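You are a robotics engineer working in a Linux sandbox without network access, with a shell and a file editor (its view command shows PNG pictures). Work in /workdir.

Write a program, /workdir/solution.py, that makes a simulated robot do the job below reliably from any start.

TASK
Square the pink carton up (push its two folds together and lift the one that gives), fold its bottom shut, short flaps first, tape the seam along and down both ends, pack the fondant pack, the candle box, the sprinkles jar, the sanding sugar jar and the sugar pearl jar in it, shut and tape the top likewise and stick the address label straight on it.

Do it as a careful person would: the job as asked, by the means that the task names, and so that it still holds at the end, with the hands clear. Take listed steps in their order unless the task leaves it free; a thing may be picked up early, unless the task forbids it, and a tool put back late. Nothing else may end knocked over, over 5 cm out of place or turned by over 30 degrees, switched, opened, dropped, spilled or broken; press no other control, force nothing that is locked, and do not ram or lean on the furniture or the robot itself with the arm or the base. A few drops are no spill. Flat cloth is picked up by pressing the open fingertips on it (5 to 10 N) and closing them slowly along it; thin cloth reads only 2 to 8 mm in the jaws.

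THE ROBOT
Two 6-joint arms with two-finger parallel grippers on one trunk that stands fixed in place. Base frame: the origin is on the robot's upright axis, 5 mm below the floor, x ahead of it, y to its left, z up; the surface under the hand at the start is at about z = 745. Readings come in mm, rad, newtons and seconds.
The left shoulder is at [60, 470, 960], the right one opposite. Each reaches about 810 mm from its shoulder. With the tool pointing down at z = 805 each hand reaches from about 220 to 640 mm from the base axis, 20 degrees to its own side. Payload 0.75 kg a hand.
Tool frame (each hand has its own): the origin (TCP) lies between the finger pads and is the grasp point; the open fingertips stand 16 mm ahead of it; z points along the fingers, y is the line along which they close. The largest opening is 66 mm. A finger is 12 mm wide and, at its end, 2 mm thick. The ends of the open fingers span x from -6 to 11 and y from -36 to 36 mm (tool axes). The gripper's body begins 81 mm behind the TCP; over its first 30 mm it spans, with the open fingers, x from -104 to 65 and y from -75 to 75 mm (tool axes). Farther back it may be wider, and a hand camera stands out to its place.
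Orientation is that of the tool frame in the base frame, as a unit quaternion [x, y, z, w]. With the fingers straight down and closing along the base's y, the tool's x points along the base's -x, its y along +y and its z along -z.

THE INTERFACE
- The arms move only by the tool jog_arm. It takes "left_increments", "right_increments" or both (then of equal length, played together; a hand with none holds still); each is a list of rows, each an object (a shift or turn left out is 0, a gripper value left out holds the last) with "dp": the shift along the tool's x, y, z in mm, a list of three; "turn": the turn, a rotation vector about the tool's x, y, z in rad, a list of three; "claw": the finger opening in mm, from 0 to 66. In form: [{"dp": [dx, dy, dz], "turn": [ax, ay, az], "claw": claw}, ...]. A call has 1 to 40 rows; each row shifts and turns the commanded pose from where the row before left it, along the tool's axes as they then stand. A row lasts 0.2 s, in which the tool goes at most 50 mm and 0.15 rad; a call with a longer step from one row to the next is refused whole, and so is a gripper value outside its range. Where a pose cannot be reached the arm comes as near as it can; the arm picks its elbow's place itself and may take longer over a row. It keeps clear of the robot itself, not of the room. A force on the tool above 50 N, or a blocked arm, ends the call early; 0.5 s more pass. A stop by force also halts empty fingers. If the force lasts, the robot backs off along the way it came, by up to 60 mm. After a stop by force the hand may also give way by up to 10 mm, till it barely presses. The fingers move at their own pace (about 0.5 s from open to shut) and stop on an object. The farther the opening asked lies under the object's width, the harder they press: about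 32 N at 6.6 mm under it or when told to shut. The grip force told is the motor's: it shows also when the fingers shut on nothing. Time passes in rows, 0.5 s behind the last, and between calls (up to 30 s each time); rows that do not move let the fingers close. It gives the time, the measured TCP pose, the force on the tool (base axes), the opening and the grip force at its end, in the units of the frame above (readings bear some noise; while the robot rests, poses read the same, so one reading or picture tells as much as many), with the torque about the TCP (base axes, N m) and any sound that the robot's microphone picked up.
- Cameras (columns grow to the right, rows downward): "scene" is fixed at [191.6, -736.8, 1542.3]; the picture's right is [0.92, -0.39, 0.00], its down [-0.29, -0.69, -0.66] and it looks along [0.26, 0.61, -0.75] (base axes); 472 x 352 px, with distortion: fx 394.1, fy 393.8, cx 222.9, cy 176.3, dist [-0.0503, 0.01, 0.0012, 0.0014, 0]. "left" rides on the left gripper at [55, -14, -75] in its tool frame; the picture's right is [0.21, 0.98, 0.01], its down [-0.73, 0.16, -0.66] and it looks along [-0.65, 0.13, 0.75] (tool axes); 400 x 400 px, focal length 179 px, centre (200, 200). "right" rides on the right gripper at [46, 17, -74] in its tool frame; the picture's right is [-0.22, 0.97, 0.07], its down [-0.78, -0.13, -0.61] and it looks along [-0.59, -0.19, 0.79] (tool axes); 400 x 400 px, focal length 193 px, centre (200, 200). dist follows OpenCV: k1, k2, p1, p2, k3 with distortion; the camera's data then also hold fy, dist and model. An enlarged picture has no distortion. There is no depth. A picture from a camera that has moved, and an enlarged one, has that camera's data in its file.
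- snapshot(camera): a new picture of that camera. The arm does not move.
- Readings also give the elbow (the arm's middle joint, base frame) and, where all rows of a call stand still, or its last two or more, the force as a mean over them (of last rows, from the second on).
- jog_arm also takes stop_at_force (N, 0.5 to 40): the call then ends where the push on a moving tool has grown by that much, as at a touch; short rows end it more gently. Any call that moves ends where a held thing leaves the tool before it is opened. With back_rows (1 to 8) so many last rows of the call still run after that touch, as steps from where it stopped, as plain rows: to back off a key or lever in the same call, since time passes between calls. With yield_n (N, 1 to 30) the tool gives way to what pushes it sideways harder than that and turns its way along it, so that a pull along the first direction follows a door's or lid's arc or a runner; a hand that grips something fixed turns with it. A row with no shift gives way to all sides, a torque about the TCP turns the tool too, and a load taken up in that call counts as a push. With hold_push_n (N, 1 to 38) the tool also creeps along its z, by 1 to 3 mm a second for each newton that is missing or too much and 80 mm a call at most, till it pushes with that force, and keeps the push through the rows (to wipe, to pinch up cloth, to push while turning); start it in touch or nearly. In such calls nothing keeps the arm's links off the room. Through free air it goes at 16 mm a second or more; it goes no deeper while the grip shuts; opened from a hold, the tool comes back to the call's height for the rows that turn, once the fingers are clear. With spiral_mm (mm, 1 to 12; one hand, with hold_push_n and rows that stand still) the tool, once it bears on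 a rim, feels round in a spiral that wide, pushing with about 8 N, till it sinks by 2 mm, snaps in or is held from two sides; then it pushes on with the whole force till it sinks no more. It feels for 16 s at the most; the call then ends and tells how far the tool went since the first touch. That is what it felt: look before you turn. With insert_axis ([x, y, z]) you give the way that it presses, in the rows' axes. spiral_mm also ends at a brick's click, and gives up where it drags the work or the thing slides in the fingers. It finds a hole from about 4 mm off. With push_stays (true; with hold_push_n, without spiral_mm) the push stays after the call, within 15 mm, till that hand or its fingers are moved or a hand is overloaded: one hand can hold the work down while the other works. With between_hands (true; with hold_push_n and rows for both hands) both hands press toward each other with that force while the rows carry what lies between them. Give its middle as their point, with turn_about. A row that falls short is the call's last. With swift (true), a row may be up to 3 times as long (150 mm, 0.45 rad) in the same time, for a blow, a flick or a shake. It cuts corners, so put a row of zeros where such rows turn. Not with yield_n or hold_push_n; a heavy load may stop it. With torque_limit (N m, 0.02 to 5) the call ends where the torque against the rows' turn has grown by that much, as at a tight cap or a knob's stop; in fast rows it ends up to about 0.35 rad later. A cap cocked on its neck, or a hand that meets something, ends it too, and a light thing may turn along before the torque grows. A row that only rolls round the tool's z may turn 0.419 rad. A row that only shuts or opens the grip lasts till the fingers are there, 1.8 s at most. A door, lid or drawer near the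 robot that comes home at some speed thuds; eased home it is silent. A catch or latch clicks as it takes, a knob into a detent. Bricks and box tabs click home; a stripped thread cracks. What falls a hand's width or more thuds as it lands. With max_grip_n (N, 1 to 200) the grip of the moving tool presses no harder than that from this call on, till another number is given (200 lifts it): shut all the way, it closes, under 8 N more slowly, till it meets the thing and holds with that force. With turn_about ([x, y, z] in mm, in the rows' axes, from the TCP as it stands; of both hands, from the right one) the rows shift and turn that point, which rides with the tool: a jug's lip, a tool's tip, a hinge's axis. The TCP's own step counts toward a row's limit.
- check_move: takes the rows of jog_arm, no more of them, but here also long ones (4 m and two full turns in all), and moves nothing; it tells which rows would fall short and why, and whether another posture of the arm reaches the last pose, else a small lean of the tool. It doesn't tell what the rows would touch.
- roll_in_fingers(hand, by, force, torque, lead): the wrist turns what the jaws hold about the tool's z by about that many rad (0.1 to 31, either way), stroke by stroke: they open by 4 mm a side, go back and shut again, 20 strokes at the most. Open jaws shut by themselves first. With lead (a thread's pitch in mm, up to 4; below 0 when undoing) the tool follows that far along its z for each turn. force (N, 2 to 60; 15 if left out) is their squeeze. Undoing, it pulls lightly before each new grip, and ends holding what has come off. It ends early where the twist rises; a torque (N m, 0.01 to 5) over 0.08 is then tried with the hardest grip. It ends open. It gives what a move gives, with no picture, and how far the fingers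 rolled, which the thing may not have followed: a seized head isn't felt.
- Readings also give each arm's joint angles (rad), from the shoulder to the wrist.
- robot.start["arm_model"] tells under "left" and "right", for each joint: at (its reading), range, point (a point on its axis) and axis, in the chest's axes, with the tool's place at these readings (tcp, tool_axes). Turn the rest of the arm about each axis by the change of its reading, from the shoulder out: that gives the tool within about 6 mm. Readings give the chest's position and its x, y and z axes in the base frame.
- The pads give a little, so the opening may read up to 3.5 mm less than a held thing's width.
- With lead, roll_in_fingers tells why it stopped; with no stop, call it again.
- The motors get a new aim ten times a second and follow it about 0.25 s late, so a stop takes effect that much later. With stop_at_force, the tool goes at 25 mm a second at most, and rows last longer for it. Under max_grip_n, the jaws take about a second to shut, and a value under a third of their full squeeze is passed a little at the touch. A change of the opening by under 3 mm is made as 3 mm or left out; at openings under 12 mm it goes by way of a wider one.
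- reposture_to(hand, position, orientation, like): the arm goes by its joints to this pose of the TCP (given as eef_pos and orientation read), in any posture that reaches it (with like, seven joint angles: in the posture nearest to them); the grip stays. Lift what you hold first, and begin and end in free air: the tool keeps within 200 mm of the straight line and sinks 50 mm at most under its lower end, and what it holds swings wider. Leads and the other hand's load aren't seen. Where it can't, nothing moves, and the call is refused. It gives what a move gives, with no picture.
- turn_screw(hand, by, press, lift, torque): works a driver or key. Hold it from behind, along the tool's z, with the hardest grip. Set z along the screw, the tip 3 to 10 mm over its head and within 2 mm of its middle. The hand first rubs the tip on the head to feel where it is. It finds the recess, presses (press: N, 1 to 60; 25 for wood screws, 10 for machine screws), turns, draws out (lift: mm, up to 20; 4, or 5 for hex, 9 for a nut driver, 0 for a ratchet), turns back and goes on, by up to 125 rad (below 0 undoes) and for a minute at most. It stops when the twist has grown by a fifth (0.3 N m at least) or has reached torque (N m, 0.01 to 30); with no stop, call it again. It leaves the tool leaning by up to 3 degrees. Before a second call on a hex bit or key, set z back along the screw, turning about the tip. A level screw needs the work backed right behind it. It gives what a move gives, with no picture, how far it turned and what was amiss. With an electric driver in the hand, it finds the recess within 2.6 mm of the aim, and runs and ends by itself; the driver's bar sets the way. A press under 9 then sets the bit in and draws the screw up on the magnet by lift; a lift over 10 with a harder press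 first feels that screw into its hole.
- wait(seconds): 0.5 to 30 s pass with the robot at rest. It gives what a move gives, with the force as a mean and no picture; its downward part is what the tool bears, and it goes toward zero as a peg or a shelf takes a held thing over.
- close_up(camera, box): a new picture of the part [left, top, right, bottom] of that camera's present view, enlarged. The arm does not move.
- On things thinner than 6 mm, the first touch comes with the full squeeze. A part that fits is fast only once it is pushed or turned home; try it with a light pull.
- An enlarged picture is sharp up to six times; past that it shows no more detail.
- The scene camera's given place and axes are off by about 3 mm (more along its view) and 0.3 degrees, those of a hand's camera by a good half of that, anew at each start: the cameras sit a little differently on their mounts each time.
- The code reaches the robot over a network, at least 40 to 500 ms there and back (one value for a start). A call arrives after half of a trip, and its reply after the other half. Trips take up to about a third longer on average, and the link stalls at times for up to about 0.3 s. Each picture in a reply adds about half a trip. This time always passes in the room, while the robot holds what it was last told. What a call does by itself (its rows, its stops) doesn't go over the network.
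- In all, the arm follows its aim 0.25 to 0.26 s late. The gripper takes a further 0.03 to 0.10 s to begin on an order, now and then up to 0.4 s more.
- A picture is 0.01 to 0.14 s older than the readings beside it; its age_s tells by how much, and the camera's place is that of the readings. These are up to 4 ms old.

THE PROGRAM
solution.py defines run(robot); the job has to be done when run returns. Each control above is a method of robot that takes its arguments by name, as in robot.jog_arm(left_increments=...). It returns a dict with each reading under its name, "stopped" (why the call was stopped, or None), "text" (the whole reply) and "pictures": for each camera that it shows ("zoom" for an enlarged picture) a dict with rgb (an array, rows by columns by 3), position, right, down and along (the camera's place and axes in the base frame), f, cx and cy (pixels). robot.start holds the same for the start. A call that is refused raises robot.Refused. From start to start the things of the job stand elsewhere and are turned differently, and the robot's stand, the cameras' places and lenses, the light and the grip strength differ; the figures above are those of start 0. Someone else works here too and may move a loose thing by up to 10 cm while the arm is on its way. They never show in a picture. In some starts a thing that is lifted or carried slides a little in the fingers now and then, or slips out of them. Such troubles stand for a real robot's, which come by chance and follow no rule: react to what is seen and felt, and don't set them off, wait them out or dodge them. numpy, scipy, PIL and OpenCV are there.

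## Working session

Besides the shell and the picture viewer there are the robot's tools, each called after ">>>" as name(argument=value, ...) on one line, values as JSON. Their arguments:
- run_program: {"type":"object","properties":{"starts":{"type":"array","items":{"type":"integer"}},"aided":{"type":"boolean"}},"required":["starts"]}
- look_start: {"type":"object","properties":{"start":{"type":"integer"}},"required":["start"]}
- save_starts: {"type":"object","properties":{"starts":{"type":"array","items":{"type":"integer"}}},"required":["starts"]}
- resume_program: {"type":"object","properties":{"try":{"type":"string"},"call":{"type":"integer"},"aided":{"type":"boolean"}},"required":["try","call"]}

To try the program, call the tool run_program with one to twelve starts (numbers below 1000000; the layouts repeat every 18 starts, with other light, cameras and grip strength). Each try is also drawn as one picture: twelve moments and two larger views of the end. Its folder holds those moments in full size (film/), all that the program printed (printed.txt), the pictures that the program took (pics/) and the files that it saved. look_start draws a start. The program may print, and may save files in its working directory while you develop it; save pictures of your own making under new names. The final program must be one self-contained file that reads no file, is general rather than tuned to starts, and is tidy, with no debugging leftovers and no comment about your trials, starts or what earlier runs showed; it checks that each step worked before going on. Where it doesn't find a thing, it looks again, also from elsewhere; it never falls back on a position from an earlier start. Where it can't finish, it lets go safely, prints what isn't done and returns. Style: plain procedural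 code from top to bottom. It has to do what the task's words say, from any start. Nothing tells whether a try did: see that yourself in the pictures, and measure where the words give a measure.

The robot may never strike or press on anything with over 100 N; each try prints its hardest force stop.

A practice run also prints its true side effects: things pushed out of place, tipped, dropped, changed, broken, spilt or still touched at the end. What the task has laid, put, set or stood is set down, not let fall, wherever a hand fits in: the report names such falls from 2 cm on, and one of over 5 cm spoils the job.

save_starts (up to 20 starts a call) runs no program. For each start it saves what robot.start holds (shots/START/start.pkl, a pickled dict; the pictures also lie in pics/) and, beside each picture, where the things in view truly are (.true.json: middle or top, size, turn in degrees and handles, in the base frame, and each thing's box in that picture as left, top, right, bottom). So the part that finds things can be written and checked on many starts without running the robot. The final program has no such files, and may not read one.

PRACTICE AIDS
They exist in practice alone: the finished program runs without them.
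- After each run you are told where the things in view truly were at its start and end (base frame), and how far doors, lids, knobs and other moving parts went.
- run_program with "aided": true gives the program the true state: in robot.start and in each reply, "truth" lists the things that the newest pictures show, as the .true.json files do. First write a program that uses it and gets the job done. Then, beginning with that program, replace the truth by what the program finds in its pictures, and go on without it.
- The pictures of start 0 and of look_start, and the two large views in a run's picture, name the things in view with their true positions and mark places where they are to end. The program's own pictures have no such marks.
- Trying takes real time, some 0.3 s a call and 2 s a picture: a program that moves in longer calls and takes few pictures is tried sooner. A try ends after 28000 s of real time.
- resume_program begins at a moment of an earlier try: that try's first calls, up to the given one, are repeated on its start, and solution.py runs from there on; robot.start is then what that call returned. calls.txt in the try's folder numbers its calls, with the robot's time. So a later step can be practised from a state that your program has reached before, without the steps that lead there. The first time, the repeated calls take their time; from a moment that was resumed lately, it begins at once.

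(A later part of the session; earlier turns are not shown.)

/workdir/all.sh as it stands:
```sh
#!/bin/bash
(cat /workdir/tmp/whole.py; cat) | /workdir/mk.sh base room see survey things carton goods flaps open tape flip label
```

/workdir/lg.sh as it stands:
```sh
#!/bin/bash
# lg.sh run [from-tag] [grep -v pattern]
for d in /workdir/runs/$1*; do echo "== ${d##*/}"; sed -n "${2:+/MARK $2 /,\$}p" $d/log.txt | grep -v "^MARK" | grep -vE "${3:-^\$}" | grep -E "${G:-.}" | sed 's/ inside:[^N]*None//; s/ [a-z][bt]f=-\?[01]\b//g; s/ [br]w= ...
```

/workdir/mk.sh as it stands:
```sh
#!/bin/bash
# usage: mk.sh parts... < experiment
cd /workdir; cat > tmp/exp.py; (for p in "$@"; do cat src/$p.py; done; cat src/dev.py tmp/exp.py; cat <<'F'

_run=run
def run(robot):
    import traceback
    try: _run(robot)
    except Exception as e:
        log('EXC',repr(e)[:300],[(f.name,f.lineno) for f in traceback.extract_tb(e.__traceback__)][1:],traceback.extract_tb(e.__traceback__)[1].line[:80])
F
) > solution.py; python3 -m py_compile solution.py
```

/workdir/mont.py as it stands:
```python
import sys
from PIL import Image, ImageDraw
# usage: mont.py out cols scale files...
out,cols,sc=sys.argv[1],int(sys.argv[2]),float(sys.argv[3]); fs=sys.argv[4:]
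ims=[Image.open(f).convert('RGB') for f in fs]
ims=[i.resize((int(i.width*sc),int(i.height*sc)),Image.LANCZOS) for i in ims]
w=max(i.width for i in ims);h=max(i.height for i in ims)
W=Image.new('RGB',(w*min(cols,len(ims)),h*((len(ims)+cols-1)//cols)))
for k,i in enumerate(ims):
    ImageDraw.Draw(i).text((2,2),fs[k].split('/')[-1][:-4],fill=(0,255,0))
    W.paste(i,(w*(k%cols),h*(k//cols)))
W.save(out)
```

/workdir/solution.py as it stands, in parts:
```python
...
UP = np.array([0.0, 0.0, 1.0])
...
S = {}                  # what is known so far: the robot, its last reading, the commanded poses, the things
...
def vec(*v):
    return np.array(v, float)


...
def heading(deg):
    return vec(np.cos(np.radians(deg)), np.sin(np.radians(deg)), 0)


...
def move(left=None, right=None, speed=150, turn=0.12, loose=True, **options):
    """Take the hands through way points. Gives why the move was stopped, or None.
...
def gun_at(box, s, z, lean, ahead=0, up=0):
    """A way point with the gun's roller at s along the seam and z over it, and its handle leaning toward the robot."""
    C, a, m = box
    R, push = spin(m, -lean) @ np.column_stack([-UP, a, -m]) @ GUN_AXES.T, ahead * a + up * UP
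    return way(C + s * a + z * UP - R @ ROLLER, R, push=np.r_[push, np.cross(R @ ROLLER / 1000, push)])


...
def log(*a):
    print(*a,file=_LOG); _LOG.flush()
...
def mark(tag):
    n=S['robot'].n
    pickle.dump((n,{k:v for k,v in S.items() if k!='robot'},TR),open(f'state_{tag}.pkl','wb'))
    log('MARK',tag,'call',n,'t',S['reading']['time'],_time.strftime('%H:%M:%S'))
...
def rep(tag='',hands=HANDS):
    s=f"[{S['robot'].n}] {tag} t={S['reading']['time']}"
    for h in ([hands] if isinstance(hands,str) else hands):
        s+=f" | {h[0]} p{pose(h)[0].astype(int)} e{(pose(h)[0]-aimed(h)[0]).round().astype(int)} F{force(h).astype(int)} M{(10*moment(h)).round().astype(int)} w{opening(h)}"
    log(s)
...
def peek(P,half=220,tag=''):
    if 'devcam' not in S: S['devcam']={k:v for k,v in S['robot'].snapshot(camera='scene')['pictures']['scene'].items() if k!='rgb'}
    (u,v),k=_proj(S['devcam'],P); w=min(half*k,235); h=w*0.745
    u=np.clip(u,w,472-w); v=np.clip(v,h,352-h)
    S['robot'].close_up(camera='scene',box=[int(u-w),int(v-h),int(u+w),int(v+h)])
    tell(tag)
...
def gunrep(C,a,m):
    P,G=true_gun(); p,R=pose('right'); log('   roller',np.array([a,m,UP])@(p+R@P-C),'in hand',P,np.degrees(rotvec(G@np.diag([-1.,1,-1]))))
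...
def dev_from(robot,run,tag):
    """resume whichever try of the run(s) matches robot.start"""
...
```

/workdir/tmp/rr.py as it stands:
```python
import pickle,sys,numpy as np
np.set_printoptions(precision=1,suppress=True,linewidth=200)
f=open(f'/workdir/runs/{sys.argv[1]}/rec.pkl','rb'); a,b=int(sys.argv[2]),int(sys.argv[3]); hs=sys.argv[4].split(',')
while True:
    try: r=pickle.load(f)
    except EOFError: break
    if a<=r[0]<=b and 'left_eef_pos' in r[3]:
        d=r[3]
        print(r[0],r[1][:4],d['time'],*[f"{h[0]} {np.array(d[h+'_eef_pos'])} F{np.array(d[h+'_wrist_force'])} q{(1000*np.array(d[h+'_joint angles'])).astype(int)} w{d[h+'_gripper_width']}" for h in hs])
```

View /workdir/tmp/a.png

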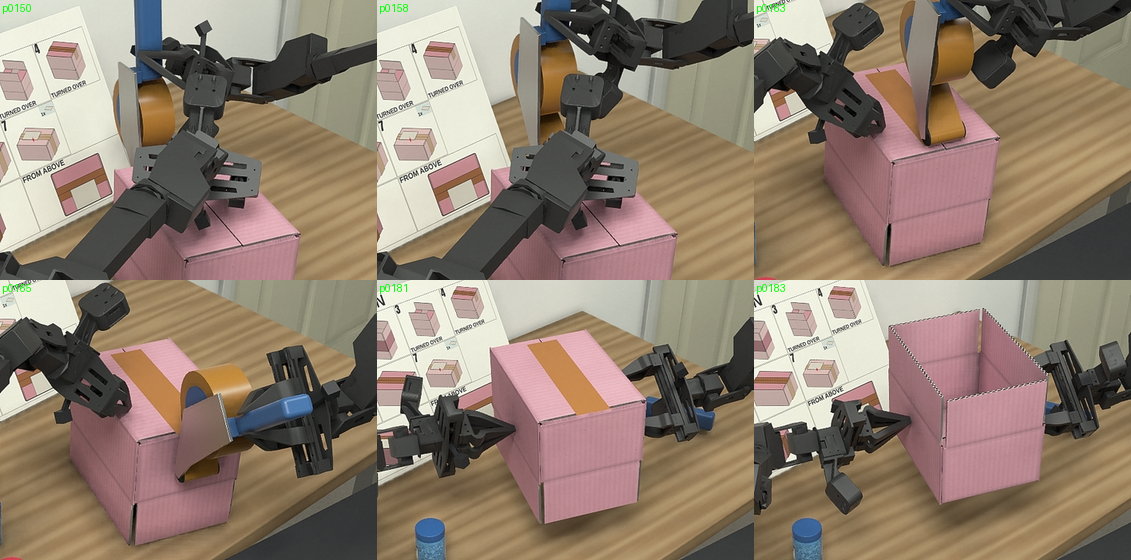

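```bash
cd /workdir && grep -l "snap" runs/*/log.txt; for r in $(grep -l "heard.*snap" runs/*/log.txt | tail -8); do echo == $r; grep -n "heard.*\(snap\|rip\)\|roller" $r | cut -c1-110 | head -24; done
```

```text
runs/039_start6/log.txt
runs/040_start6/log.txt
runs/041_start6/log.txt
runs/042_start6/log.txt
runs/043_start6/log.txt
runs/060_start6/log.txt
runs/061_start6/log.txt
runs/062_start6/log.txt
runs/075_start0/log.txt
runs/087_start3/log.txt
runs/094_start6/log.txt
== runs/042_start6/log.txt
1:  [134] heard: rip
4:   roller [-142.6   -6.3   18.4] in hand [-171.   -29.8  -58.1] [  1.9 -14.1   0.8]
8:   roller [-132.4   -6.6  -18.2] in hand [-172.4  -30.1  -56.7] [  1.1 -13.7   1.4]
12:   roller [-127.4   -6.8  -34. ] in hand [-169.6  -44.9  -56.1] [ -1.7 -14.5   5.5]
14:  [140] heard: snap, rip
17:   roller [-127.2   -7.1  -62.9] in hand [-168.1  -49.5  -54.5] [ -2.1 -14.4   6.8]
19:  [142] heard: snap
22:   roller [-130.5   -4.6  -55.2] in hand [-166.6  -50.8  -57.4] [ -1.7 -15.2   7. ]
26:   roller [-138.1   -3.8  -50.2] in hand [-164.9  -50.7  -59.5] [ -2.1 -16.1   6.4]
30:   roller [-144.5   -4.6  -45. ] in hand [-164.   -54.3  -61.1] [ -2.2 -16.8   6.8]
== runs/043_start6/log.txt
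1:  [134] heard: rip
4:   roller [-143.8   -6.    17.2] in hand [-171.2  -31.6  -58.2] [  1.6 -14.1   1.5]
8:   roller [-134.2   -6.8  -26.2] in hand [-174.   -28.1  -56.5] [  0.5 -13.8   1.4]
10:  [138] heard: rip
13:   roller [-125.1   -5.6  -34. ] in hand [-173.4  -31.   -57.3] [  0.3 -14.2   2.1]
15:  [140] heard: rip
18:   roller [-124.4   -9.2  -63.8] in hand [-172.   -35.6  -58.8] [ -0.6 -15.    3.2]
22:   roller [-124.7   -9.4  -68. ] in hand [-169.7  -39.8  -57.7] [ -1.1 -15.    4.2]
26:   roller [-124.   -10.3  -66.5] in hand [-168.8  -40.1  -57.5] [ -0.8 -14.8   4.3]
30:   roller [-129.6   -7.4  -58.9] in hand [-168.   -42.2  -58.2] [ -0.2 -15.1   4.5]
34:   roller [-135.5   -4.3  -52.3] in hand [-167.8  -42.1  -58. ] [ -1.8 -15.6   4. ]
36:  [150] heard: snap
== runs/060_start6/log.txt
8:   roller [132.   17.1 -63. ] in hand [-171.   -38.6  -57.1] [ -0.1 -19.8   1. ]
10:  [292] heard: rip, snap, rip
13:   roller [119.5  10.3  11.1] in hand [-180.9   -6.7  -50.8] [  2.6 -15.8  -7.9]
14:  [294] heard: snap
17:   roller [70.1 17.1  2.8] in hand [-181.   -33.9  -48. ] [  1.  -15.1  -0.5]
23:   roller [-73.3   7.6  31.2] in hand [-182.8   17.   -74.5] [ -3.6 -22.1 -13. ]
27:   roller [-200.3  -14.1   33.7] in hand [-176.9  -51.   -88.8] [  4.5 -26.    6.2]
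== runs/061_start6/log.txt
9:   roller [131.9  13.3 -68.4] in hand [-171.8  -36.1  -59.8] [  1.9 -19.7   1. ]
11:  [291] heard: rip, snap, rip, rip
14:   roller [73.3 11.1 16.5] in hand [-175.   -35.5  -57.8] [  0.1 -18.3   0.1]
17:   roller [71.4  8.5 17.3] in hand [-173.   -36.5  -60.1] [  1.  -18.9   0.5]
19:  [296] heard: rip, rip, rip, rip
20:  [297] heard: rip
24:   roller [-134.5   10.8  -52.1] in hand [-170.6  -41.4  -62.9] [ -0.8 -18.2   4.4]
25:  [299] heard: snap
29:   roller [-203.2    1.4   69.9] in hand [-170.6  -46.6  -66.6] [ -0.  -18.7   4.1]
== runs/062_start6/log.txt
1:  [291] heard: rip
3:   roller [118.6  13.3 -69. ] in hand [-175.  -28.  -57.] [ -0.3 -18.8  -2.1]
5:   roller [119.1  11.9 -53.8] in hand [-175.6  -27.   -58.9] [  1.6 -19.   -2.2]
6:  [295] heard: rip
8:   roller [119.1  12.8 -29.9] in hand [-175.4  -27.   -58.7] [  1.  -19.1  -2.3]
10:   roller [119.3  12.   -4.7] in hand [-175.3  -26.9  -59. ] [  1.1 -18.7  -2.3]
11:  [299] heard: snap, rip
13:   roller [117.9  12.2   4.4] in hand [-176.1  -27.2  -59.2] [  0.6 -18.9  -2.4]
15:   roller [117.3   9.1  17.9] in hand [-175.1  -27.3  -61.2] [  3.  -19.1  -1.8]
17:   roller [102.3  11.6  16.8] in hand [-176.2  -26.8  -58.1] [ -0.1 -18.6  -2.5]
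19:   roller [83.8 13.3 16.5] in hand [-176.9  -30.3  -56.3] [ -0.7 -17.9  -1.7]
20:  [307] heard: rip
22:   roller [79.1 10.6 17.1] in hand [-174.4  -35.1  -58.7] [  0.6 -18.4   0.1]
== runs/075_start0/log.txt
78:   roller [146.8   4.7 -83.3] in hand [-179.4  -29.6  -67.5] [  0.7 -21.1   0. ]
80:  [156] heard: rip
83:   roller [83.4  7.5 15.2] in hand [-181.1  -31.2  -67.1] [  2.9 -20.1   0.5]
86:   roller [81.5 11.  15.5] in hand [-181.8  -32.4  -63.7] [ -3.  -20.3  -0.2]
88:  [161] heard: rip, rip, rip, rip
89:  [162] heard: rip
93:   roller [-125.     1.5  -65.5] in hand [-179.7  -43.7  -68.7] [ -0.2 -20.9   3.1]
94:  [164] heard: snap
98:   roller [-199.4    6.1   55.9] in hand [-178.4  -44.2  -67.5] [  0.5 -20.7   4. ]
== runs/087_start3/log.txt
36:   roller [135.6   0.  -92.5] in hand [-178.9  -35.2  -74.5] [  0.  -21.6   0.4]
38:  [199] heard: rip
41:   roller [84.7  4.3 15.4] in hand [-181.8  -32.7  -69.2] [ -0.7 -20.1  -0.8]
44:   roller [83.8  0.7 15.4] in hand [-180.2  -32.   -73.1] [  2.8 -20.8  -0.3]
46:  [204] heard: rip, rip, rip, rip
47:  [205] heard: rip
51:   roller [-126.8   -1.9  -67.3] in hand [-176.3  -56.2  -71.1] [  0.2 -20.7   6.2]
52:  [207] heard: snap
56:   roller [-205.4    3.9   59.3] in hand [-178.7  -51.7  -68.8] [  2.4 -19.2   5.8]
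== runs/094_start6/log.txt
9:   roller [150.1  -3.7 -59.8] in hand [-177.4  -25.2  -74.4] [ -0.1 -20.4   0.5]
13:   roller [132.   -1.3 -67.3] in hand [-179.3  -19.3  -74.1] [  0.3 -20.   -1.2]
16:   roller [144.6   2.6  31.8] in hand [-179.3  -18.8  -73.3] [ -0.2 -19.9  -1.4]
17:  [157] heard: rip
20:   roller [77.  -1.  16.7] in hand [-179.   -21.7  -75.4] [  1.2 -20.3  -0.4]
23:   roller [76.1 -1.2 16.7] in hand [-178.6  -21.4  -75.6] [  1.2 -20.3  -0.5]
25:  [162] heard: rip, rip, rip
28:   roller [-86.   -2.3  16.9] in hand [-179.1  -21.1  -73. ] [ -0.4 -20.1  -0.7]
29:  [164] heard: rip
32:   roller [-122.4   -3.6  -50.2] in hand [-181.1  -31.2  -77.3] [ -0.5 -21.2   1.8]
33:  [166] heard: snap
36:   roller [-186.6   -8.5   65.2] in hand [-173.9  -28.7  -77.7] [  1.8 -21.2   2.2]
```

```bash
cd /workdir && ls runs/075_start0/p01[5-7]*.png runs/087_start3/p0[12][09]*.png runs/061_start6/p0*.png runs/043_start6/p0*.png| sed 's/runs.//' | tr '\n' ' '; sed -n 74,100p runs/075_start0/log.txt | cut -c1-170; sed -n 30,58p runs/087_start3/log.txt | cut -c1-170
```

```text
043_start6/p0135.png 043_start6/p0137.png 043_start6/p0139.png 043_start6/p0141.png 043_start6/p0143.png 043_start6/p0145.png 043_start6/p0147.png 043_start6/p0149.png 043_start6/p0152.png 061_start6/p0280.png 061_start6/p0283.png 061_start6/p0288.png 061_start6/p0290.png 061_start6/p0292.png 061_start6/p0295.png 061_start6/p0298.png 061_start6/p0300.png 061_start6/p0304.png 061_start6/p0305.png 061_start6/p0307.png 075_start0/p0151.png 075_start0/p0152.png 075_start0/p0153.png 075_start0/p0155.png 075_start0/p0157.png 075_start0/p0160.png 075_start0/p0163.png 075_start0/p0165.png 075_start0/p0173.png 075_start0/p0174.png 075_start0/p0175.png 075_start0/p0176.png 075_start0/p0179.png 087_start3/p0192.png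 087_start3/p0193.png 087_start3/p0198.png 087_start3/p0200.png 087_start3/p0203.png 087_start3/p0206.png 087_start3/p0208.png [153] carton [ 414. -165.  -17.   92.   90.   89.   90.   90.] err [ 1.4  1.2 -1.1] 90 in 0.65 out 0.04 [21 22 54]
[153]  TRUE bbf=90 fbf=90 lbf=90 rbf=90 ftf=-0 bw=90 lw=90 rw=90 carton:[ 396 -236  871] y-16 t90 inside:[ 417 -162  916] y-16 tNone pe gun:[ 520 -518 1011] y-20 t69
[154]  t=303.4 | l p[ 419 -155  942] e[0 1 6] F[ 0  2 21] M[-3 -2 -1] w66.0 | r p[ 633 -220 1017] e[0 0 0] F[-14  -2   0] M[ 0 -1  3] w21.8
[155]  TRUE bbf=90 fbf=90 lbf=90 rbf=90 ftf=-0 bw=90 lw=90 rw=90 carton:[ 396 -236  871] y-16 t90 inside:[ 417 -162  916] y-16 tNone pe gun:[ 639 -222  960] y172 t88
   roller [146.8   4.7 -83.3] in hand [-179.4  -29.6  -67.5] [  0.7 -21.1   0. ]
MARK pre call 155 t 303.4 14:30:36
  [156] heard: rip
[156]  t=311.2 | l p[ 419 -155  942] e[0 1 6] F[ 0  2 20] M[-3 -3 -1] w66.0 | r p[ 522 -193 1132] e[ 2 -5 12] F[9 1 9] M[0 3 1] w21.8
[157]  TRUE bbf=90 fbf=90 lbf=90 rbf=90 ftf=-0 bw=90 lw=90 rw=90 carton:[ 396 -236  871] y-16 t90 inside:[ 417 -162  916] y-16 tNone pe gun:[ 542 -197 1078] y43 t91
   roller [83.4  7.5 15.2] in hand [-181.1  -31.2  -67.1] [  2.9 -20.1   0.5]
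[159]  t=320.4 | l p[402 -89 939] e[0 1 1] F[  9 -10  24] M[0 1 0] w0.0 | r p[ 521 -193 1131] e[ 2 -5 11] F[8 1 8] M[0 3 0] w21.8
[160]  TRUE bbf=90 fbf=90 lbf=90 rbf=90 bw=90 lw=90 rw=90 carton:[ 395 -238  871] y-16 t90 inside:[ 416 -165  916] y-16 tNone pe gun:[ 541 -198 1077] y49 t91
   roller [81.5 11.  15.5] in hand [-181.8  -32.4  -63.7] [ -3.  -20.3  -0.2]
MARK anchor call 160 t 320.4 14:30:59
  [161] heard: rip, rip, rip, rip
  [162] heard: rip
None
[162]  t=332.4 | l p[402 -89 939] e[-1  1  1] F[-5  6 20] M[-4  0  2] w0.0 | r p[ 186  -85 1017] e[ 3  0 -3] F[-7 -5  0] M[0 6 0] w22.1
[163]  TRUE bbf=90 fbf=90 lbf=90 rbf=90 bw=90 lw=90 rw=90 carton:[ 395 -238  871] y-16 t90 inside:[ 416 -164  916] y-16 tNone pe gun:[ 236 -102  991] y-20 t88
   roller [-125.     1.5  -65.5] in hand [-179.7  -43.7  -68.7] [ -0.2 -20.9   3.1]
  [164] heard: snap
None
[164]  t=338.9 | l p[402 -88 939] e[-1  1  1] F[-4  5 20] M[-3 -1  2] w0.0 | r p[ 269 -113 1169] e[ 3 -3  3] F[  0   2 -12] M[ 2 -1  0] w22.1
[165]  TRUE bbf=90 fbf=90 lbf=90 rbf=90 bw=90 lw=90 rw=90 carton:[ 395 -238  871] y-16 t90 inside:[ 417 -164  916] y-16 tNone pe gun:[ 284 -117 1113] y167 t90
   roller [-199.4    6.1   55.9] in hand [-178.4  -44.2  -67.5] [  0.5 -20.7   4. ]
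[167] restate left [ -6 -43   8  10  -4 -11] [ -6 -37   1   9  -4  -4]
[168] restate right [-17 -15  -8   0  22  12] [ -4 -14  -8   8  13   5]
[189]  TRUE bbf=90 fbf=89 lbf=90 rbf=90 rtf=1 bw=91 lw=89 rw=89 carton:[ 390 -279  862] y14 t92 inside:[ 370 -203  905] y14 tNone
swing 94.2409560342194 [  0. 150. -75.]
[193] seen gun [ 451. -679.   50.] err [ 1.3  1.4 -6.1] sc 0.61 [0.3 0.2] [85  6]
[195] gun t=330.1 | r p[ 475 -644  760] e[-5  0  1] F[ 0 -1  6] M[ 2 -1  1] w22.4
[197]  t=341.0 | l p[ 415 -168  927] e[-3 -5  2] F[ 0 -5 16] M[-1 -1  1] w66.0 | r p[ 590 -134  992] e[0 0 0] F[11  3 -6] M[0 1 2] w21.7
[198]  TRUE bbf=90 fbf=90 lbf=90 rbf=90 rtf=1 bw=91 rw=89 carton:[ 389 -279  862] y14 t92 inside:[ 370 -203  905] y14 tNone pe gun:[ 590 -141  935] y-156 t87
   roller [135.6   0.  -92.5] in hand [-178.9  -35.2  -74.5] [  0.  -21.6   0.4]
MARK pre call 198 t 341.0 15:37:16
  [199] heard: rip
[199]  t=348.5 | l p[ 415 -168  927] e[-3 -5  2] F[ 2 -5 14] M[ 1 -1  3] w66.0 | r p[ 477 -173 1123] e[ 2 -4 14] F[9 2 9] M[-2 -1  1] w21.7
[200]  TRUE bbf=90 fbf=90 lbf=90 rbf=90 rtf=1 bw=91 rw=89 carton:[ 389 -279  862] y14 t92 inside:[ 370 -203  905] y14 tNone pe gun:[ 496 -172 1068] y29 t91
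   roller [84.7  4.3 15.4] in hand [-181.8  -32.7  -69.2] [ -0.7 -20.1  -0.8]
[202]  t=356.6 | l p[ 330 -141  923] e[ 2  4 -4] F[ 1 -1 21] M[-1 -3  1] w0.0 | r p[ 476 -173 1123] e[ 1 -4 14] F[7 2 8] M[1 2 0] w21.7
[203]  TRUE bbf=90 fbf=90 lbf=90 rbf=90 bw=91 lw=89 rw=89 carton:[ 389 -279  862] y14 t92 inside:[ 370 -203  905] y14 tNone pe gun:[ 495 -171 1068] y23 t90
   roller [83.8  0.7 15.4] in hand [-180.2  -32.   -73.1] [  2.8 -20.8  -0.3]
MARK anchor call 203 t 356.6 15:37:40
  [204] heard: rip, rip, rip, rip
  [205] heard: rip
None
[205]  t=367.8 | l p[ 329 -140  923] e[ 1  5 -4] F[-3  6 17] M[-3 -4  1] w0.0 | r p[ 140 -256 1009] e[6 2 0] F[-8 -2 -1] M[-3  6  0] w23.0
[206]  TRUE bbf=90 fbf=90 lbf=90 rbf=90 bw=91 lw=89 rw=89 carton:[ 389 -279  862] y14 t92 inside:[ 370 -203  905] y14 tNone pe gun:[ 190 -248  979] y12 t88
   roller [-126.8   -1.9  -67.3] in hand [-176.3  -56.2  -71.1] [  0.2 -20.7   6.2]
  [207] heard: snap
None
[207]  t=373.9 | l p[ 329 -140  923] e[ 1  5 -4] F[-4  7 18] M[-2 -3  1] w0.0 | r p[ 216 -238 1164] e[-2 -2  9] F[ 0  0 -9] M[ 0 -1  2] w22.8
[208]  TRUE bbf=90 fbf=90 lbf=90 rbf=90 bw=91 lw=89 rw=89 carton:[ 389 -279  862] y14 t92 inside:[ 370 -203  905] y14 tNone pe gun:[ 229 -237 1106] y180 t91
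   roller [-205.4    3.9   59.3] in hand [-178.7  -51.7  -68.8] [  2.4 -19.2   5.8]
[210] restate right [  0  -2 -26  12  60   9] [ -1  -7 -19  15  58   6]
MARK cut call 210 t 376.6 15:38:06
```

```bash
cd /workdir && python3 mont.py tmp/a.png 3 0.8 runs/043_start6/p01{41,52}.png runs/061_start6/p030{0,4,7}.png runs/075_start0/p01{65,73,74}.png runs/087_start3/p0208.png
```

```text
(no output)
```

View /workdir/tmp/a.png

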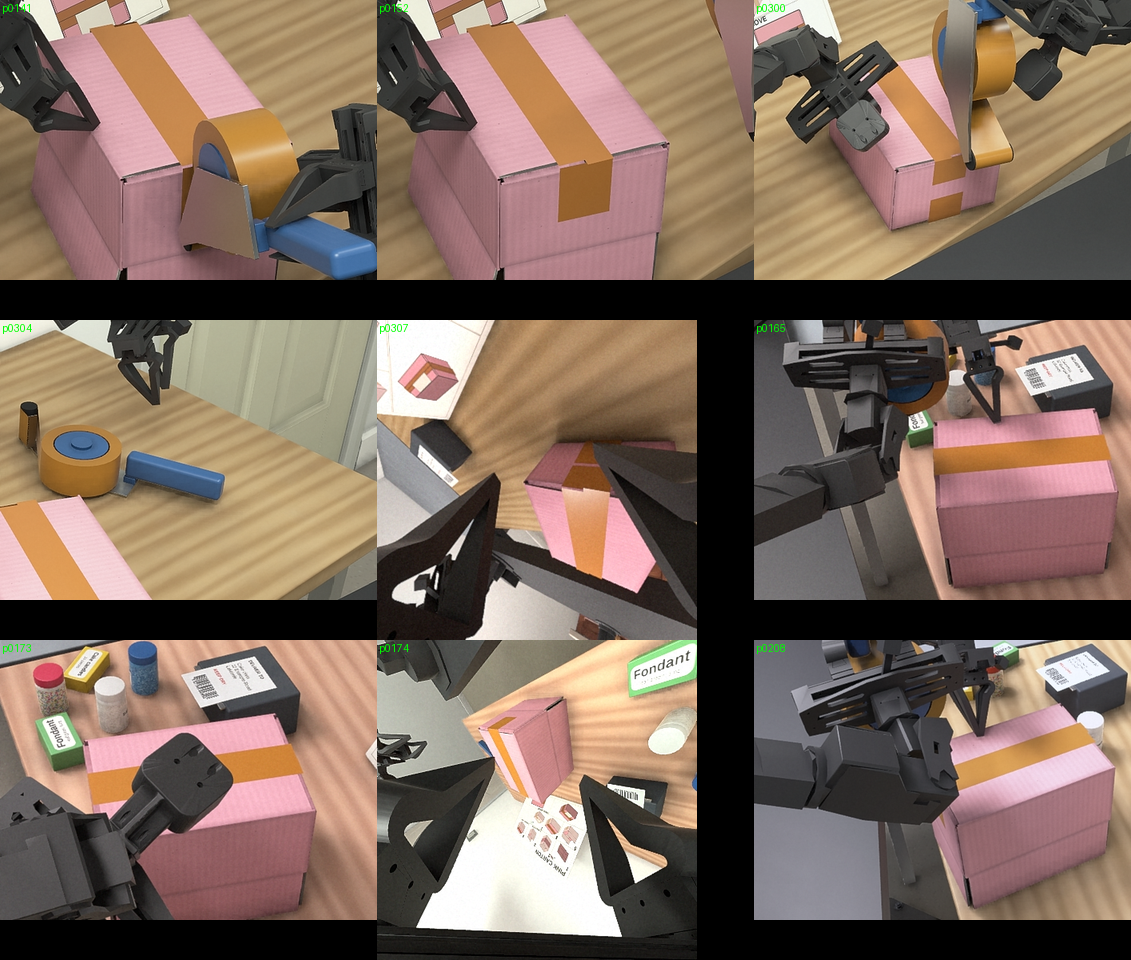

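```bash
cd /workdir && python3 - <<'E'
import cv2,numpy as np
def c(f,b,s=480):
    im=cv2.imread('runs/'+f); im=im[b[1]:b[3],b[0]:b[2]]; return cv2.resize(im,(s,s),interpolation=cv2.INTER_CUBIC)
cv2.imwrite('tmp/a.png',np.vstack([np.hstack([c('075_start0/p0174.png',(120,60,250,190)),c('061_start6/p0300.png',(150,150,330,330))]),np.hstack([c('061_start6/p0307.png',(170,130,350,310)),c('043_start6/p0152.png',(180,150,340,310))])]))
E
grep -n "def roll_tape" -A22 runs/075_start0/solution.py | cut -c1-220;  grep -n "def run" -A32 runs/043_start6/solution.py | cut -c1-220
```

```text
1372:def roll_tape():
1373-    box = C, a, m = see_carton((90, 90, 90, 90))
1374-
1375-    def gun(s, z, lean, ahead=0, up=0):
1376-        R, push = spin(m, -lean) @ np.column_stack([-UP, a, -m]) @ GUN_AXES.T, ahead * a + up * UP
1377-        return way(C + s * a + z * UP - R @ ROLLER, R, push=np.r_[push, np.cross(R @ ROLLER / 1000, push)])
1378-
1379-    far = [gun(150, -62, -15), gun(125, -62, -15, -3), gun(125, -62, -15, -3), gun(125, -12, -15, -2), gun(133, 0, -15), gun(130, 28, -8), gun(95, 26, 0),
1380-           gun(85, 14, 0, -1, -6), gun(75, 14, 0, -1, -8)]
1381-    near = [gun(-95, 14, 10, -1, -8), gun(-112, 15, 20, -1, -2), gun(-138, 14, 35, -1), gun(-142, 0, 52, -1), gun(-135, -18, 57, 0, -1),
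1382-            gun(-125, -24, 56, 2, -1), gun(-125, -32, 54, 2, -2), gun(-125, -46, 50, 2, -2)]
1383-    cut = [gun(-126, -48, 42, 2, -2), gun(-130, -48, 30, 2, -2), gun(-180, -20, 30), gun(-190, 60, 0)]
1384-    travel(right=[onto("right", raised(far[0], 30 * UP - 130 * m), *far, *near, *cut), far[0]])
1385-    rp = lambda P=C: (rep(), peek(P, 240), 'blue tape gun' in TR and gunrep(C, a, m))
1386-    rp(C + 100 * a + 50 * UP); mark('pre')
1387-    move(right=far[1:], speed=40); rp(C + 50 * a + 50 * UP)
1388-    R = aim(slant(heading(-90), 52), x=a)
1389-    anchor = on_flap(box, "left", 90, 18, R, -30, 1, 16)
1390-    travel(left=[way(aimed("left")[0] + 40 * UP - 20 * a), way(aimed("left")[0] + 50 * UP - 40 * a + 80 * m), onto("left", raised(anchor, 40 * UP + 20 * m), anchor)])
1391-    move(left=[raised(anchor, 10), anchor], speed=60); rp(); mark('anchor')
1392-    log(move(right=near, speed=50)); rp(C - 100 * a)
1393-    log(move(right=cut, speed=50)); rp(C - 100 * a)
1394-    travel(left=raised(anchor, 70 * UP + 100 * m), right=raised(cut[-1], 50 * a - 150 * m)); mark('cut')
434:def run(robot):
435-    dev_begin(robot,41,'c133'); T=S['T']; robot=S['robot']
436-    C,a,m=S['fr']; P0,G0=S['gun']
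437-    rp=lambda:'blue tape gun' in TR and gunrep(C,a,m)
438-    def gun(s,z,lean,f=(0,0)):
439-        G=spin(m,-lean)@np.column_stack([-UP,a,-m]); R=G@G0.T; F=f[0]*a+f[1]*UP
440-        return way(C+s*a+z*UP-R@P0,R,push=np.r_[F,np.cross(R@P0/1000,F)])
441-    for ww in ([gun(-112,15,20,(-1,-2)),gun(-140,14,35,(-1,0))],[gun(-150,0,55,(-1,0)),gun(-140,-30,64,(0,-1))],[gun(-125,-36,64,(2,-1))],[gun(-125,-60,64,(3,-2))],[gun(-125,-60,54,(3,-2))],[gun(-126,-60,46,(3,-2))],
442-        move(right=ww,speed=50); rep('','right'); peek(C-90*a,160); rp(); mark(f'c{robot.n}')
443-    move(right=[gun(-180,-30,30),gun(-200,40,0)]); p,R=aimed('right'); move(right=way(p-150*m+50*a)); peek(C-90*a,160); mark('cut')
444-    p,R=aimed('left'); move(left=[way(p+60*UP)])
445-    R=aim(-m-.5*UP+.0*a,x=a); travel(left=onto('left',way(C+130*a+120*m+50*UP,R,62))); robot.snapshot(camera='left')
446-
447-_run=run
448:def run(robot):
449-    import traceback
450-    try: _run(robot)
451-    except Exception as e:
452-        log('EXC',repr(e)[:300],[(f.name,f.lineno) for f in traceback.extract_tb(e.__traceback__)][1:],traceback.extract_tb(e.__traceback__)[1].line[:80])
```

View /workdir/tmp/a.png

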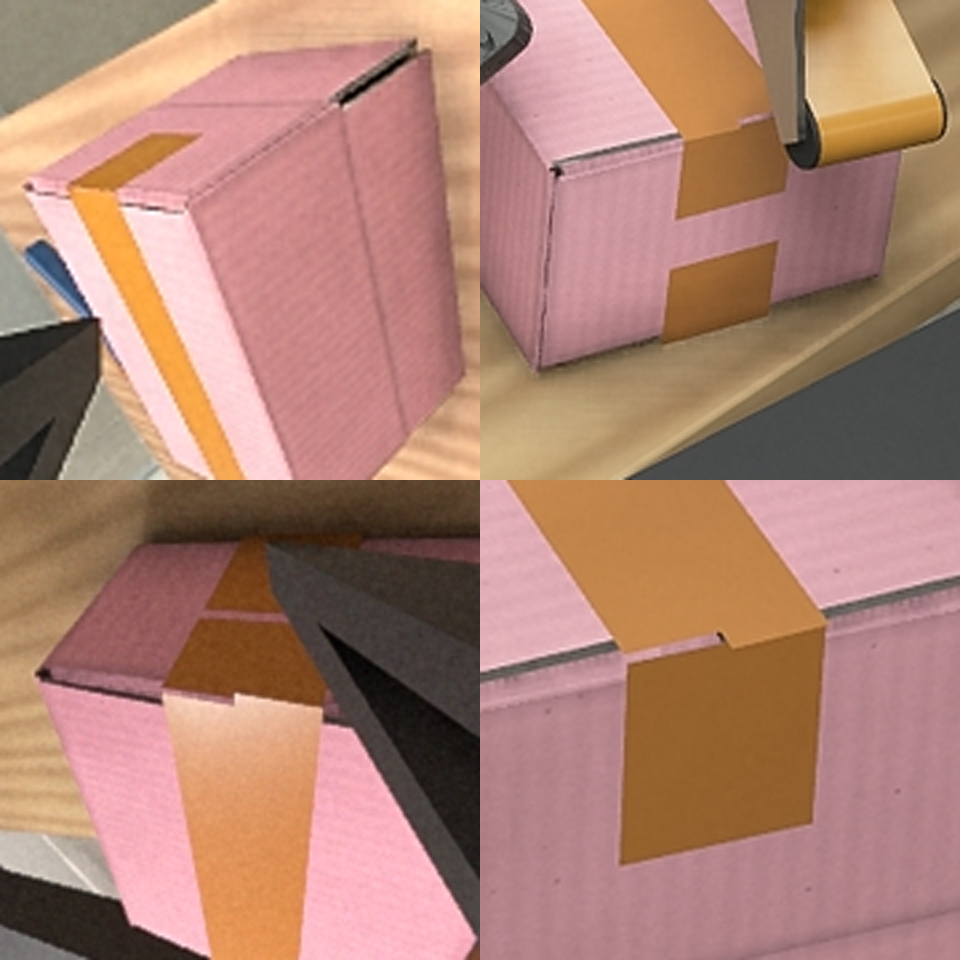

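```bash
cd /workdir && grep -n "def run" -A16 runs/062_start6/solution.py | cut -c1-260 | head -24; grep -v TRUE runs/062_start6/log.txt | cut -c1-140 | head -12; ./all.sh <<'E'
def run(robot):
    dev_from(robot,'094_start','pre')
    x,y,yaw=S['standing'][:3]; box=C,a,m=vec(x,y,S['table']+S['height']),heading(yaw),heading(yaw+90)
    rp = lambda P=C: (rep('','right'), peek(P, 240), gunrep(C-S['gauge'], a, m))
    log(S['gauge'])
    for z,f in ((-58,2.5),(-56,3.5),(-54,4.5),(-52,5.5),(-50,7),(-48,8.5)):
        move(right=[gun_at(box,125,z,-7,-f)]*2,speed=40); log('f',f); rp(C+50*a+50*UP); mark(f'f{f}')
        if 'rip' in S['reading']['text'].replace('grip',''): break
    for z in (-40,-30,-20,-12):
        move(right=[gun_at(box,125,z,-7,-f)],speed=40); rp(C+50*a+50*UP)
    mark('up')
E
```

```text
765:def run(robot):
766-    dev_begin(robot,61,'pre'); C,a,m=frame()
767-    def gun(s, z, lean, ahead=0, up=0):
768-        R, push = spin(m, -lean) @ np.column_stack([-UP, a, -m]) @ GUN_AXES.T, ahead * a + up * UP
769-        return way(C + s * a + z * UP - R @ ROLLER, R, push=np.r_[push, np.cross(R @ ROLLER / 1000, push)])
770-    for k in ((125,-62,-15,-3),(125,-45,-15,-3),(125,-25,-15,-2,2),(125, 0, -15, -2, 2),(122,12,-12,-1,2),(120, 24, -8, -1, 2),(105,23,-4,-1,1),(90, 22, 0, -1),(80,14,0,-1,-7)):
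771-        move(right=gun(*k),speed=40); rep(str(k),'right'); S['robot'].close_up(camera='scene',box=[220,60,340,150]); gunrep(C,a,m)
772-
773-_run=run
774:def run(robot):
775-    import traceback
776-    try: _run(robot)
777-    except Exception as e:
778-        log('EXC',repr(e)[:300],[(f.name,f.lineno) for f in traceback.extract_tb(e.__traceback__)][1:],traceback.extract_tb(e.__traceback__)[1].line[:80])
  [291] heard: rip
[291] (125, -62, -15, -3) t=609.5 | r p[ 606 -217  938] e[-2  1 -9] F[ 15   1 -12] M[-4 -5  0] w22.1
   roller [118.6  13.3 -69. ] in hand [-175.  -28.  -57.] [ -0.3 -18.8  -2.1]
[293] (125, -45, -15, -3) t=611.1 | r p[ 606 -216  955] e[-3  1 -9] F[ 14   1 -14] M[  1 -10   1] w22.1
   roller [119.1  11.9 -53.8] in hand [-175.6  -27.   -58.9] [  1.6 -19.   -2.2]
  [295] heard: rip
[295] (125, -25, -15, -2, 2) t=612.8 | r p[ 606 -215  978] e[-3  2 -5] F[ 14   3 -12] M[ 1 -6  0] w22.1
   roller [119.1  12.8 -29.9] in hand [-175.4  -27.   -58.7] [  1.  -19.1  -2.3]
[297] (125, 0, -15, -2, 2) t=614.5 | r p[ 606 -215 1004] e[-2  2 -5] F[ 17   2 -11] M[ 0 -8  1] w22.1
   roller [119.3  12.   -4.7] in hand [-175.3  -26.9  -59. ] [  1.1 -18.7  -2.3]
  [299] heard: snap, rip
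[299] (122, 12, -12, -1, 2) t=616.1 | r p[ 596 -214 1018] e[-1  1 -7] F[ 14   2 -11] M[-1  3 -1] w22.1
```

>>> resume_program(try="094_start6", call=148, aided=true)

```text
start 6: the program ran to its end; ended at 279 s after 20 calls; force stops 0; side effects: order carton back bottom is still touched; order carton front bottom is still touched; order gun is still touched; picture: runs/095_start6/film.png
truly, at the start (base frame, mm): pink carton middle [432.0, -75.0, 740.0], turned -91.0 degrees; fondant pack middle [306.0, 216.0, 754.0], turned 5.0 degrees; pink carton inside top [387.0, -74.0, 817.0], turned -91.0 degrees; candle box middle [445.0, 245.0, 751.0], turned 86.0 degrees; sprinkles jar middle [333.0, 128.0, 772.0], turned -109.0 degrees; sanding sugar jar middle [458.0, 92.0, 772.0], turned 113.0 degrees; sugar pearl jar middle [368.0, 320.0, 772.0], turned 46.0 degrees; address label middle [582.0, 206.0, 813.0], turned -80.0 degrees; pink carton left bottom flap middle [348.0, -38.0, 747.0], turned to 0.0 degrees (shut 90.0, open 0.0); pink carton front bottom flap middle [343.0, -73.0, 740.0], turned to 0.0 degrees (shut 90.0, open 0.0); pink carton back bottom flap middle [339.0, -223.0, 749.0], turned to 0.0 degrees (shut 90.0, open 0.0); pink carton left wall middle [433.0, -40.0, 747.0], turned to 2.0 degrees (shut 90.0, open 0.0); pink carton back wall middle [428.0, -225.0, 749.0], turned to 178.0 degrees (shut 90.0, open 0.0); pink carton left top flap middle [518.0, -42.0, 747.0], turned to 0.0 degrees (shut 90.0, open 0.0); pink carton front top flap middle [521.0, -78.0, 740.0], turned to 0.0 degrees (shut 90.0, open 0.0); label feeder middle [608.0, 210.0, 776.0], turned -80.0 degrees
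truly, at the end (base frame, mm): pink carton middle [380.0, -233.0, 865.0], turned -8.0 degrees; fondant pack middle [306.0, 216.0, 754.0], turned 5.0 degrees; pink carton inside top [390.0, -157.0, 909.0], turned -8.0 degrees; candle box middle [445.0, 245.0, 751.0], turned 86.0 degrees; sprinkles jar middle [333.0, 128.0, 772.0], turned -109.0 degrees; sanding sugar jar middle [458.0, 92.0, 772.0], turned 113.0 degrees; sugar pearl jar middle [368.0, 320.0, 772.0], turned 46.0 degrees; address label middle [582.0, 206.0, 813.0], turned -80.0 degrees; pink carton back bottom flap middle [396.0, -119.0, 915.0], turned to 90.3 degrees (shut 90.0, open 0.0); pink carton front bottom flap middle [385.0, -195.0, 915.0], turned to 90.3 degrees (shut 90.0, open 0.0); blue tape gun middle [597.0, -177.0, 1023.0], turned 170.0 degrees; pink carton back wall middle [402.0, -81.0, 865.0], turned to 90.4 degrees (shut 90.0, open 0.0); pink carton left bottom flap middle [318.0, -147.0, 912.0], turned to 90.0 degrees (shut 90.0, open 0.0); pink carton left wall middle [280.0, -142.0, 865.0], turned to 89.6 degrees (shut 90.0, open 0.0); pink carton back top flap middle [402.0, -81.0, 776.0], turned to -0.2 degrees (shut 90.0, open 0.0); pink carton left top flap middle [280.0, -142.0, 780.0], turned to -0.0 degrees (shut 90.0, open 0.0)
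truly, parts that move: pink carton left bottom flap turns from 90 (shut) to 0 (open) degrees: 0 at the start, 0 to 90 on the way, 90 at the end; pink carton front bottom flap turns from 90 (shut) to 0 (open) degrees: 0 at the start, 0 to 90.3 on the way, 90.3 at the end; pink carton back bottom flap turns from 90 (shut) to 0 (open) degrees: 0 at the start, 0 to 90.3 on the way, 90.3 at the end; pink carton left wall turns from 90 (shut) to 0 (open) degrees: 2 at the start, 2 to 89.6 on the way, 89.6 at the end; pink carton back wall turns from 90 (shut) to 0 (open) degrees: 178 at the start, 90.4 to 178 on the way, 90.4 at the end; pink carton left top flap turns from 90 (shut) to 0 (open) degrees: 0 at the start, 0 to 0 on the way, -0 at the end; pink carton front top flap turns from 90 (shut) to 0 (open) degrees: 0 at the start, 0 to 1.4 on the way, 0.8 at the end; pink carton back top flap turns from 90 (shut) to 0 (open) degrees: -0.2 at the start, -0.2 to -0.2 on the way, -0.2 at the end
```

```bash
cd /workdir && W=150 ./lg.sh 095
```

```text
== 095_start6
[-5.8 0.6 0.2]
f 2.5
[149] | r p[601 -197 1036] e[0 0 -7] F[17 2 -9] w21.8
[150] TRUE bbf=90 fbf=90 lbf=90 lw=90 carton:[412 -240 865] y-13 t90
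 roller [127.6 -0.4 -66.8] in hand [-179.8 -18.6 -72.7] [-1.2 -20 -1.8]
f 3.5
[151] | r p[599 -195 1037] e[-2 2 -8] F[17 1 -12] w21.8
[152] TRUE bbf=90 fbf=90 lbf=90 lw=90 carton:[408 -239 865] y-12 t90
 roller [121.3 1.9 -64.4] in hand [-179.3 -19.5 -71.8] [-1.6 -19.8 -1.6]
f 4.5
[153] | r p[595 -187 1037] e[-6 9 -10] F[11 1 -11] w21.8
[154] TRUE bbf=90 fbf=90 lbf=90 lw=90 carton:[399 -237 865] y-11 t90
 roller [111.2 5.7 -62.7] in hand [-178.5 -18.5 -72.8] [-0 -19.8 -1.7]
f 5.5
[155] | r p[593 -183 1039] e[-7 14 -10] F[5 0 -10] w21.8
[156] TRUE bbf=90 fbf=90 lbf=90 lw=90 carton:[394 -236 865] y-10 t90
 roller [105.3 8.6 -60.3] in hand [-179.5 -18.1 -72.3] [-1.2 -19.7 -1.9]
f 7
[157] | r p[590 -177 1038] e[-11 20 -13] F[4 0 -10] w21.8
[158] TRUE bbf=90 fbf=90 lbf=90 lw=90 carton:[387 -234 865] y-9 t90
 roller [96.2 10.1 -58.5] in hand [-177.8 -18.1 -73.7] [1 -19.7 -1.7]
f 8.5
[159] | r p[585 -168 1041] e[-16 28 -12] F[3 0 -9] w21.8
[160] TRUE bbf=90 fbf=90 lbf=90 lw=90 carton:[380 -233 865] y-8 t90
 roller [86.7 16.6 -53.8] in hand [-177.8 -17.6 -73 ] [0 -19.8 -1.9]
[161] | r p[584 -168 1051] e[-16 29 -10] F[3 0 -11] w21.8
[162] TRUE bbf=90 fbf=90 lbf=90 lw=90 carton:[380 -233 865] y-8 t90
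 roller [86.9 15.5 -43.9] in hand [-177.1 -18.1 -74.5] [1.8 -20 -1.3]
[163] | r p[584 -166 1060] e[-17 30 -11] F[3 0 -11] w21.8
[164] TRUE bbf=90 fbf=90 lbf=90 lw=90 carton:[380 -233 865] y-8 t90
 roller [86.6 17.6 -35.7] in hand [-177.5 -17.7 -74.2] [1 -19.9 -1.8]
[165] | r p[584 -166 1071] e[-17 31 -10] F[3 0 -10] w21.8
[166] TRUE bbf=90 fbf=90 lbf=90 lw=90 carton:[380 -233 865] y-8 t90
 roller [86.5 19.1 -25.7] in hand [-178.3 -17.7 -73.8] [0 -19.9 -1.9]
[167] | r p[583 -166 1080] e[-18 30 -9] F[5 0 -11] w21.8
[168] TRUE bbf=90 fbf=90 lbf=90 lw=90 carton:[380 -233 865] y-8 t90
 roller [86.6 17.8 -15.6] in hand [-177.6 -18 -74.4] [1.1 -19.7 -1.5]
f2.5=150 f3.5=152 f4.5=154 f5.5=156 f7=158 f8.5=160 up=168 
```

```bash
cd /workdir && python3 tmp/rr.py 095_start6 148 168 left,right | cut -c1-220; python3 mont.py tmp/a.png 3 0.8 runs/095_start6/p01{50,60,68}.png
```

```text
149 jog_ 265.9 l [ 427.1 -167.3  935.6] F[-3.2  7.3 18.8] q[1115 1049    0  499 -358  787  483] w65.9 r [ 601.5 -187.6 1022.7] F[17.7  2.4 -9.8] q[ 197  756    0 1412 2077 1351  916] w21.8
151 jog_ 267.3 l [ 427.1 -167.3  935.6] F[-3.1  7.7 18.3] q[1115 1049    0  499 -358  787  483] w65.9 r [ 599.4 -185.3 1023.4] F[ 17.1   1.5 -12.2] q[ 202  754    0 1414 2077 1354  935] w21.8
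153 jog_ 268.7 l [ 427.1 -167.3  935.6] F[-2.5  7.9 17.8] q[1115 1049    0  499 -358  787  483] w65.9 r [ 595.4 -178.  1023.2] F[ 11.1   1.9 -11.1] q[ 215  754    0 1414 2077 1354  969] w21.8
155 jog_ 270.1 l [ 427.1 -167.3  935.6] F[-2.5  7.8 18.3] q[1115 1049    0  499 -358  787  483] w65.9 r [ 593.5 -174.  1025.3] F[  5.8  -0.2 -10. ] q[ 223  749    0 1414 2075 1351  995] w21.8
157 jog_ 271.6 l [ 427.1 -167.3  935.6] F[-3.1  7.1 18.4] q[1115 1049    0  499 -358  787  483] w65.9 r [ 589.5 -167.6 1024.5] F[  4.8  -0.5 -10.8] q[ 234  750    0 1412 2068 1351 1020] w21.8
159 jog_ 273.0 l [ 427.1 -167.3  935.6] F[-3.2  8.2 18.5] q[1115 1049    0  499 -358  787  483] w65.9 r [ 584.9 -159.2 1027.8] F[ 3.4 -0.1 -9.5] q[ 250  747    0 1407 2066 1349 1052] w21.8
161 jog_ 274.2 l [ 427.1 -167.3  935.6] F[-2.9  7.6 18.1] q[1115 1049    0  499 -358  787  483] w65.9 r [ 584.7 -158.4 1037.9] F[  3.5  -0.7 -11.9] q[ 250  733    0 1398 2059 1346 1073] w21.8
163 jog_ 275.6 l [ 427.1 -167.3  935.6] F[-3.1  6.4 18.7] q[1115 1049    0  499 -358  787  483] w65.9 r [ 584.3 -157.1 1046.7] F[  3.9  -0.2 -11.3] q[ 253  717    0 1393 2058 1339 1086] w21.8
165 jog_ 277.0 l [ 427.1 -167.3  935.6] F[-3.3  7.2 16.7] q[1115 1049    0  499 -358  787  483] w65.9 r [ 584.5 -157.  1057.5] F[  3.    0.  -10.9] q[ 253  700    0 1389 2058 1326 1103] w21.8
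167 jog_ 278.2 l [ 427.1 -167.3  935.6] F[-2.2  6.9 18.1] q[1115 1049    0  499 -358  787  483] w65.9 r [ 584.5 -157.2 1067.2] F[  5.4   0.3 -11.9] q[ 253  682    0 1386 2056 1318 1119] w21.8
```

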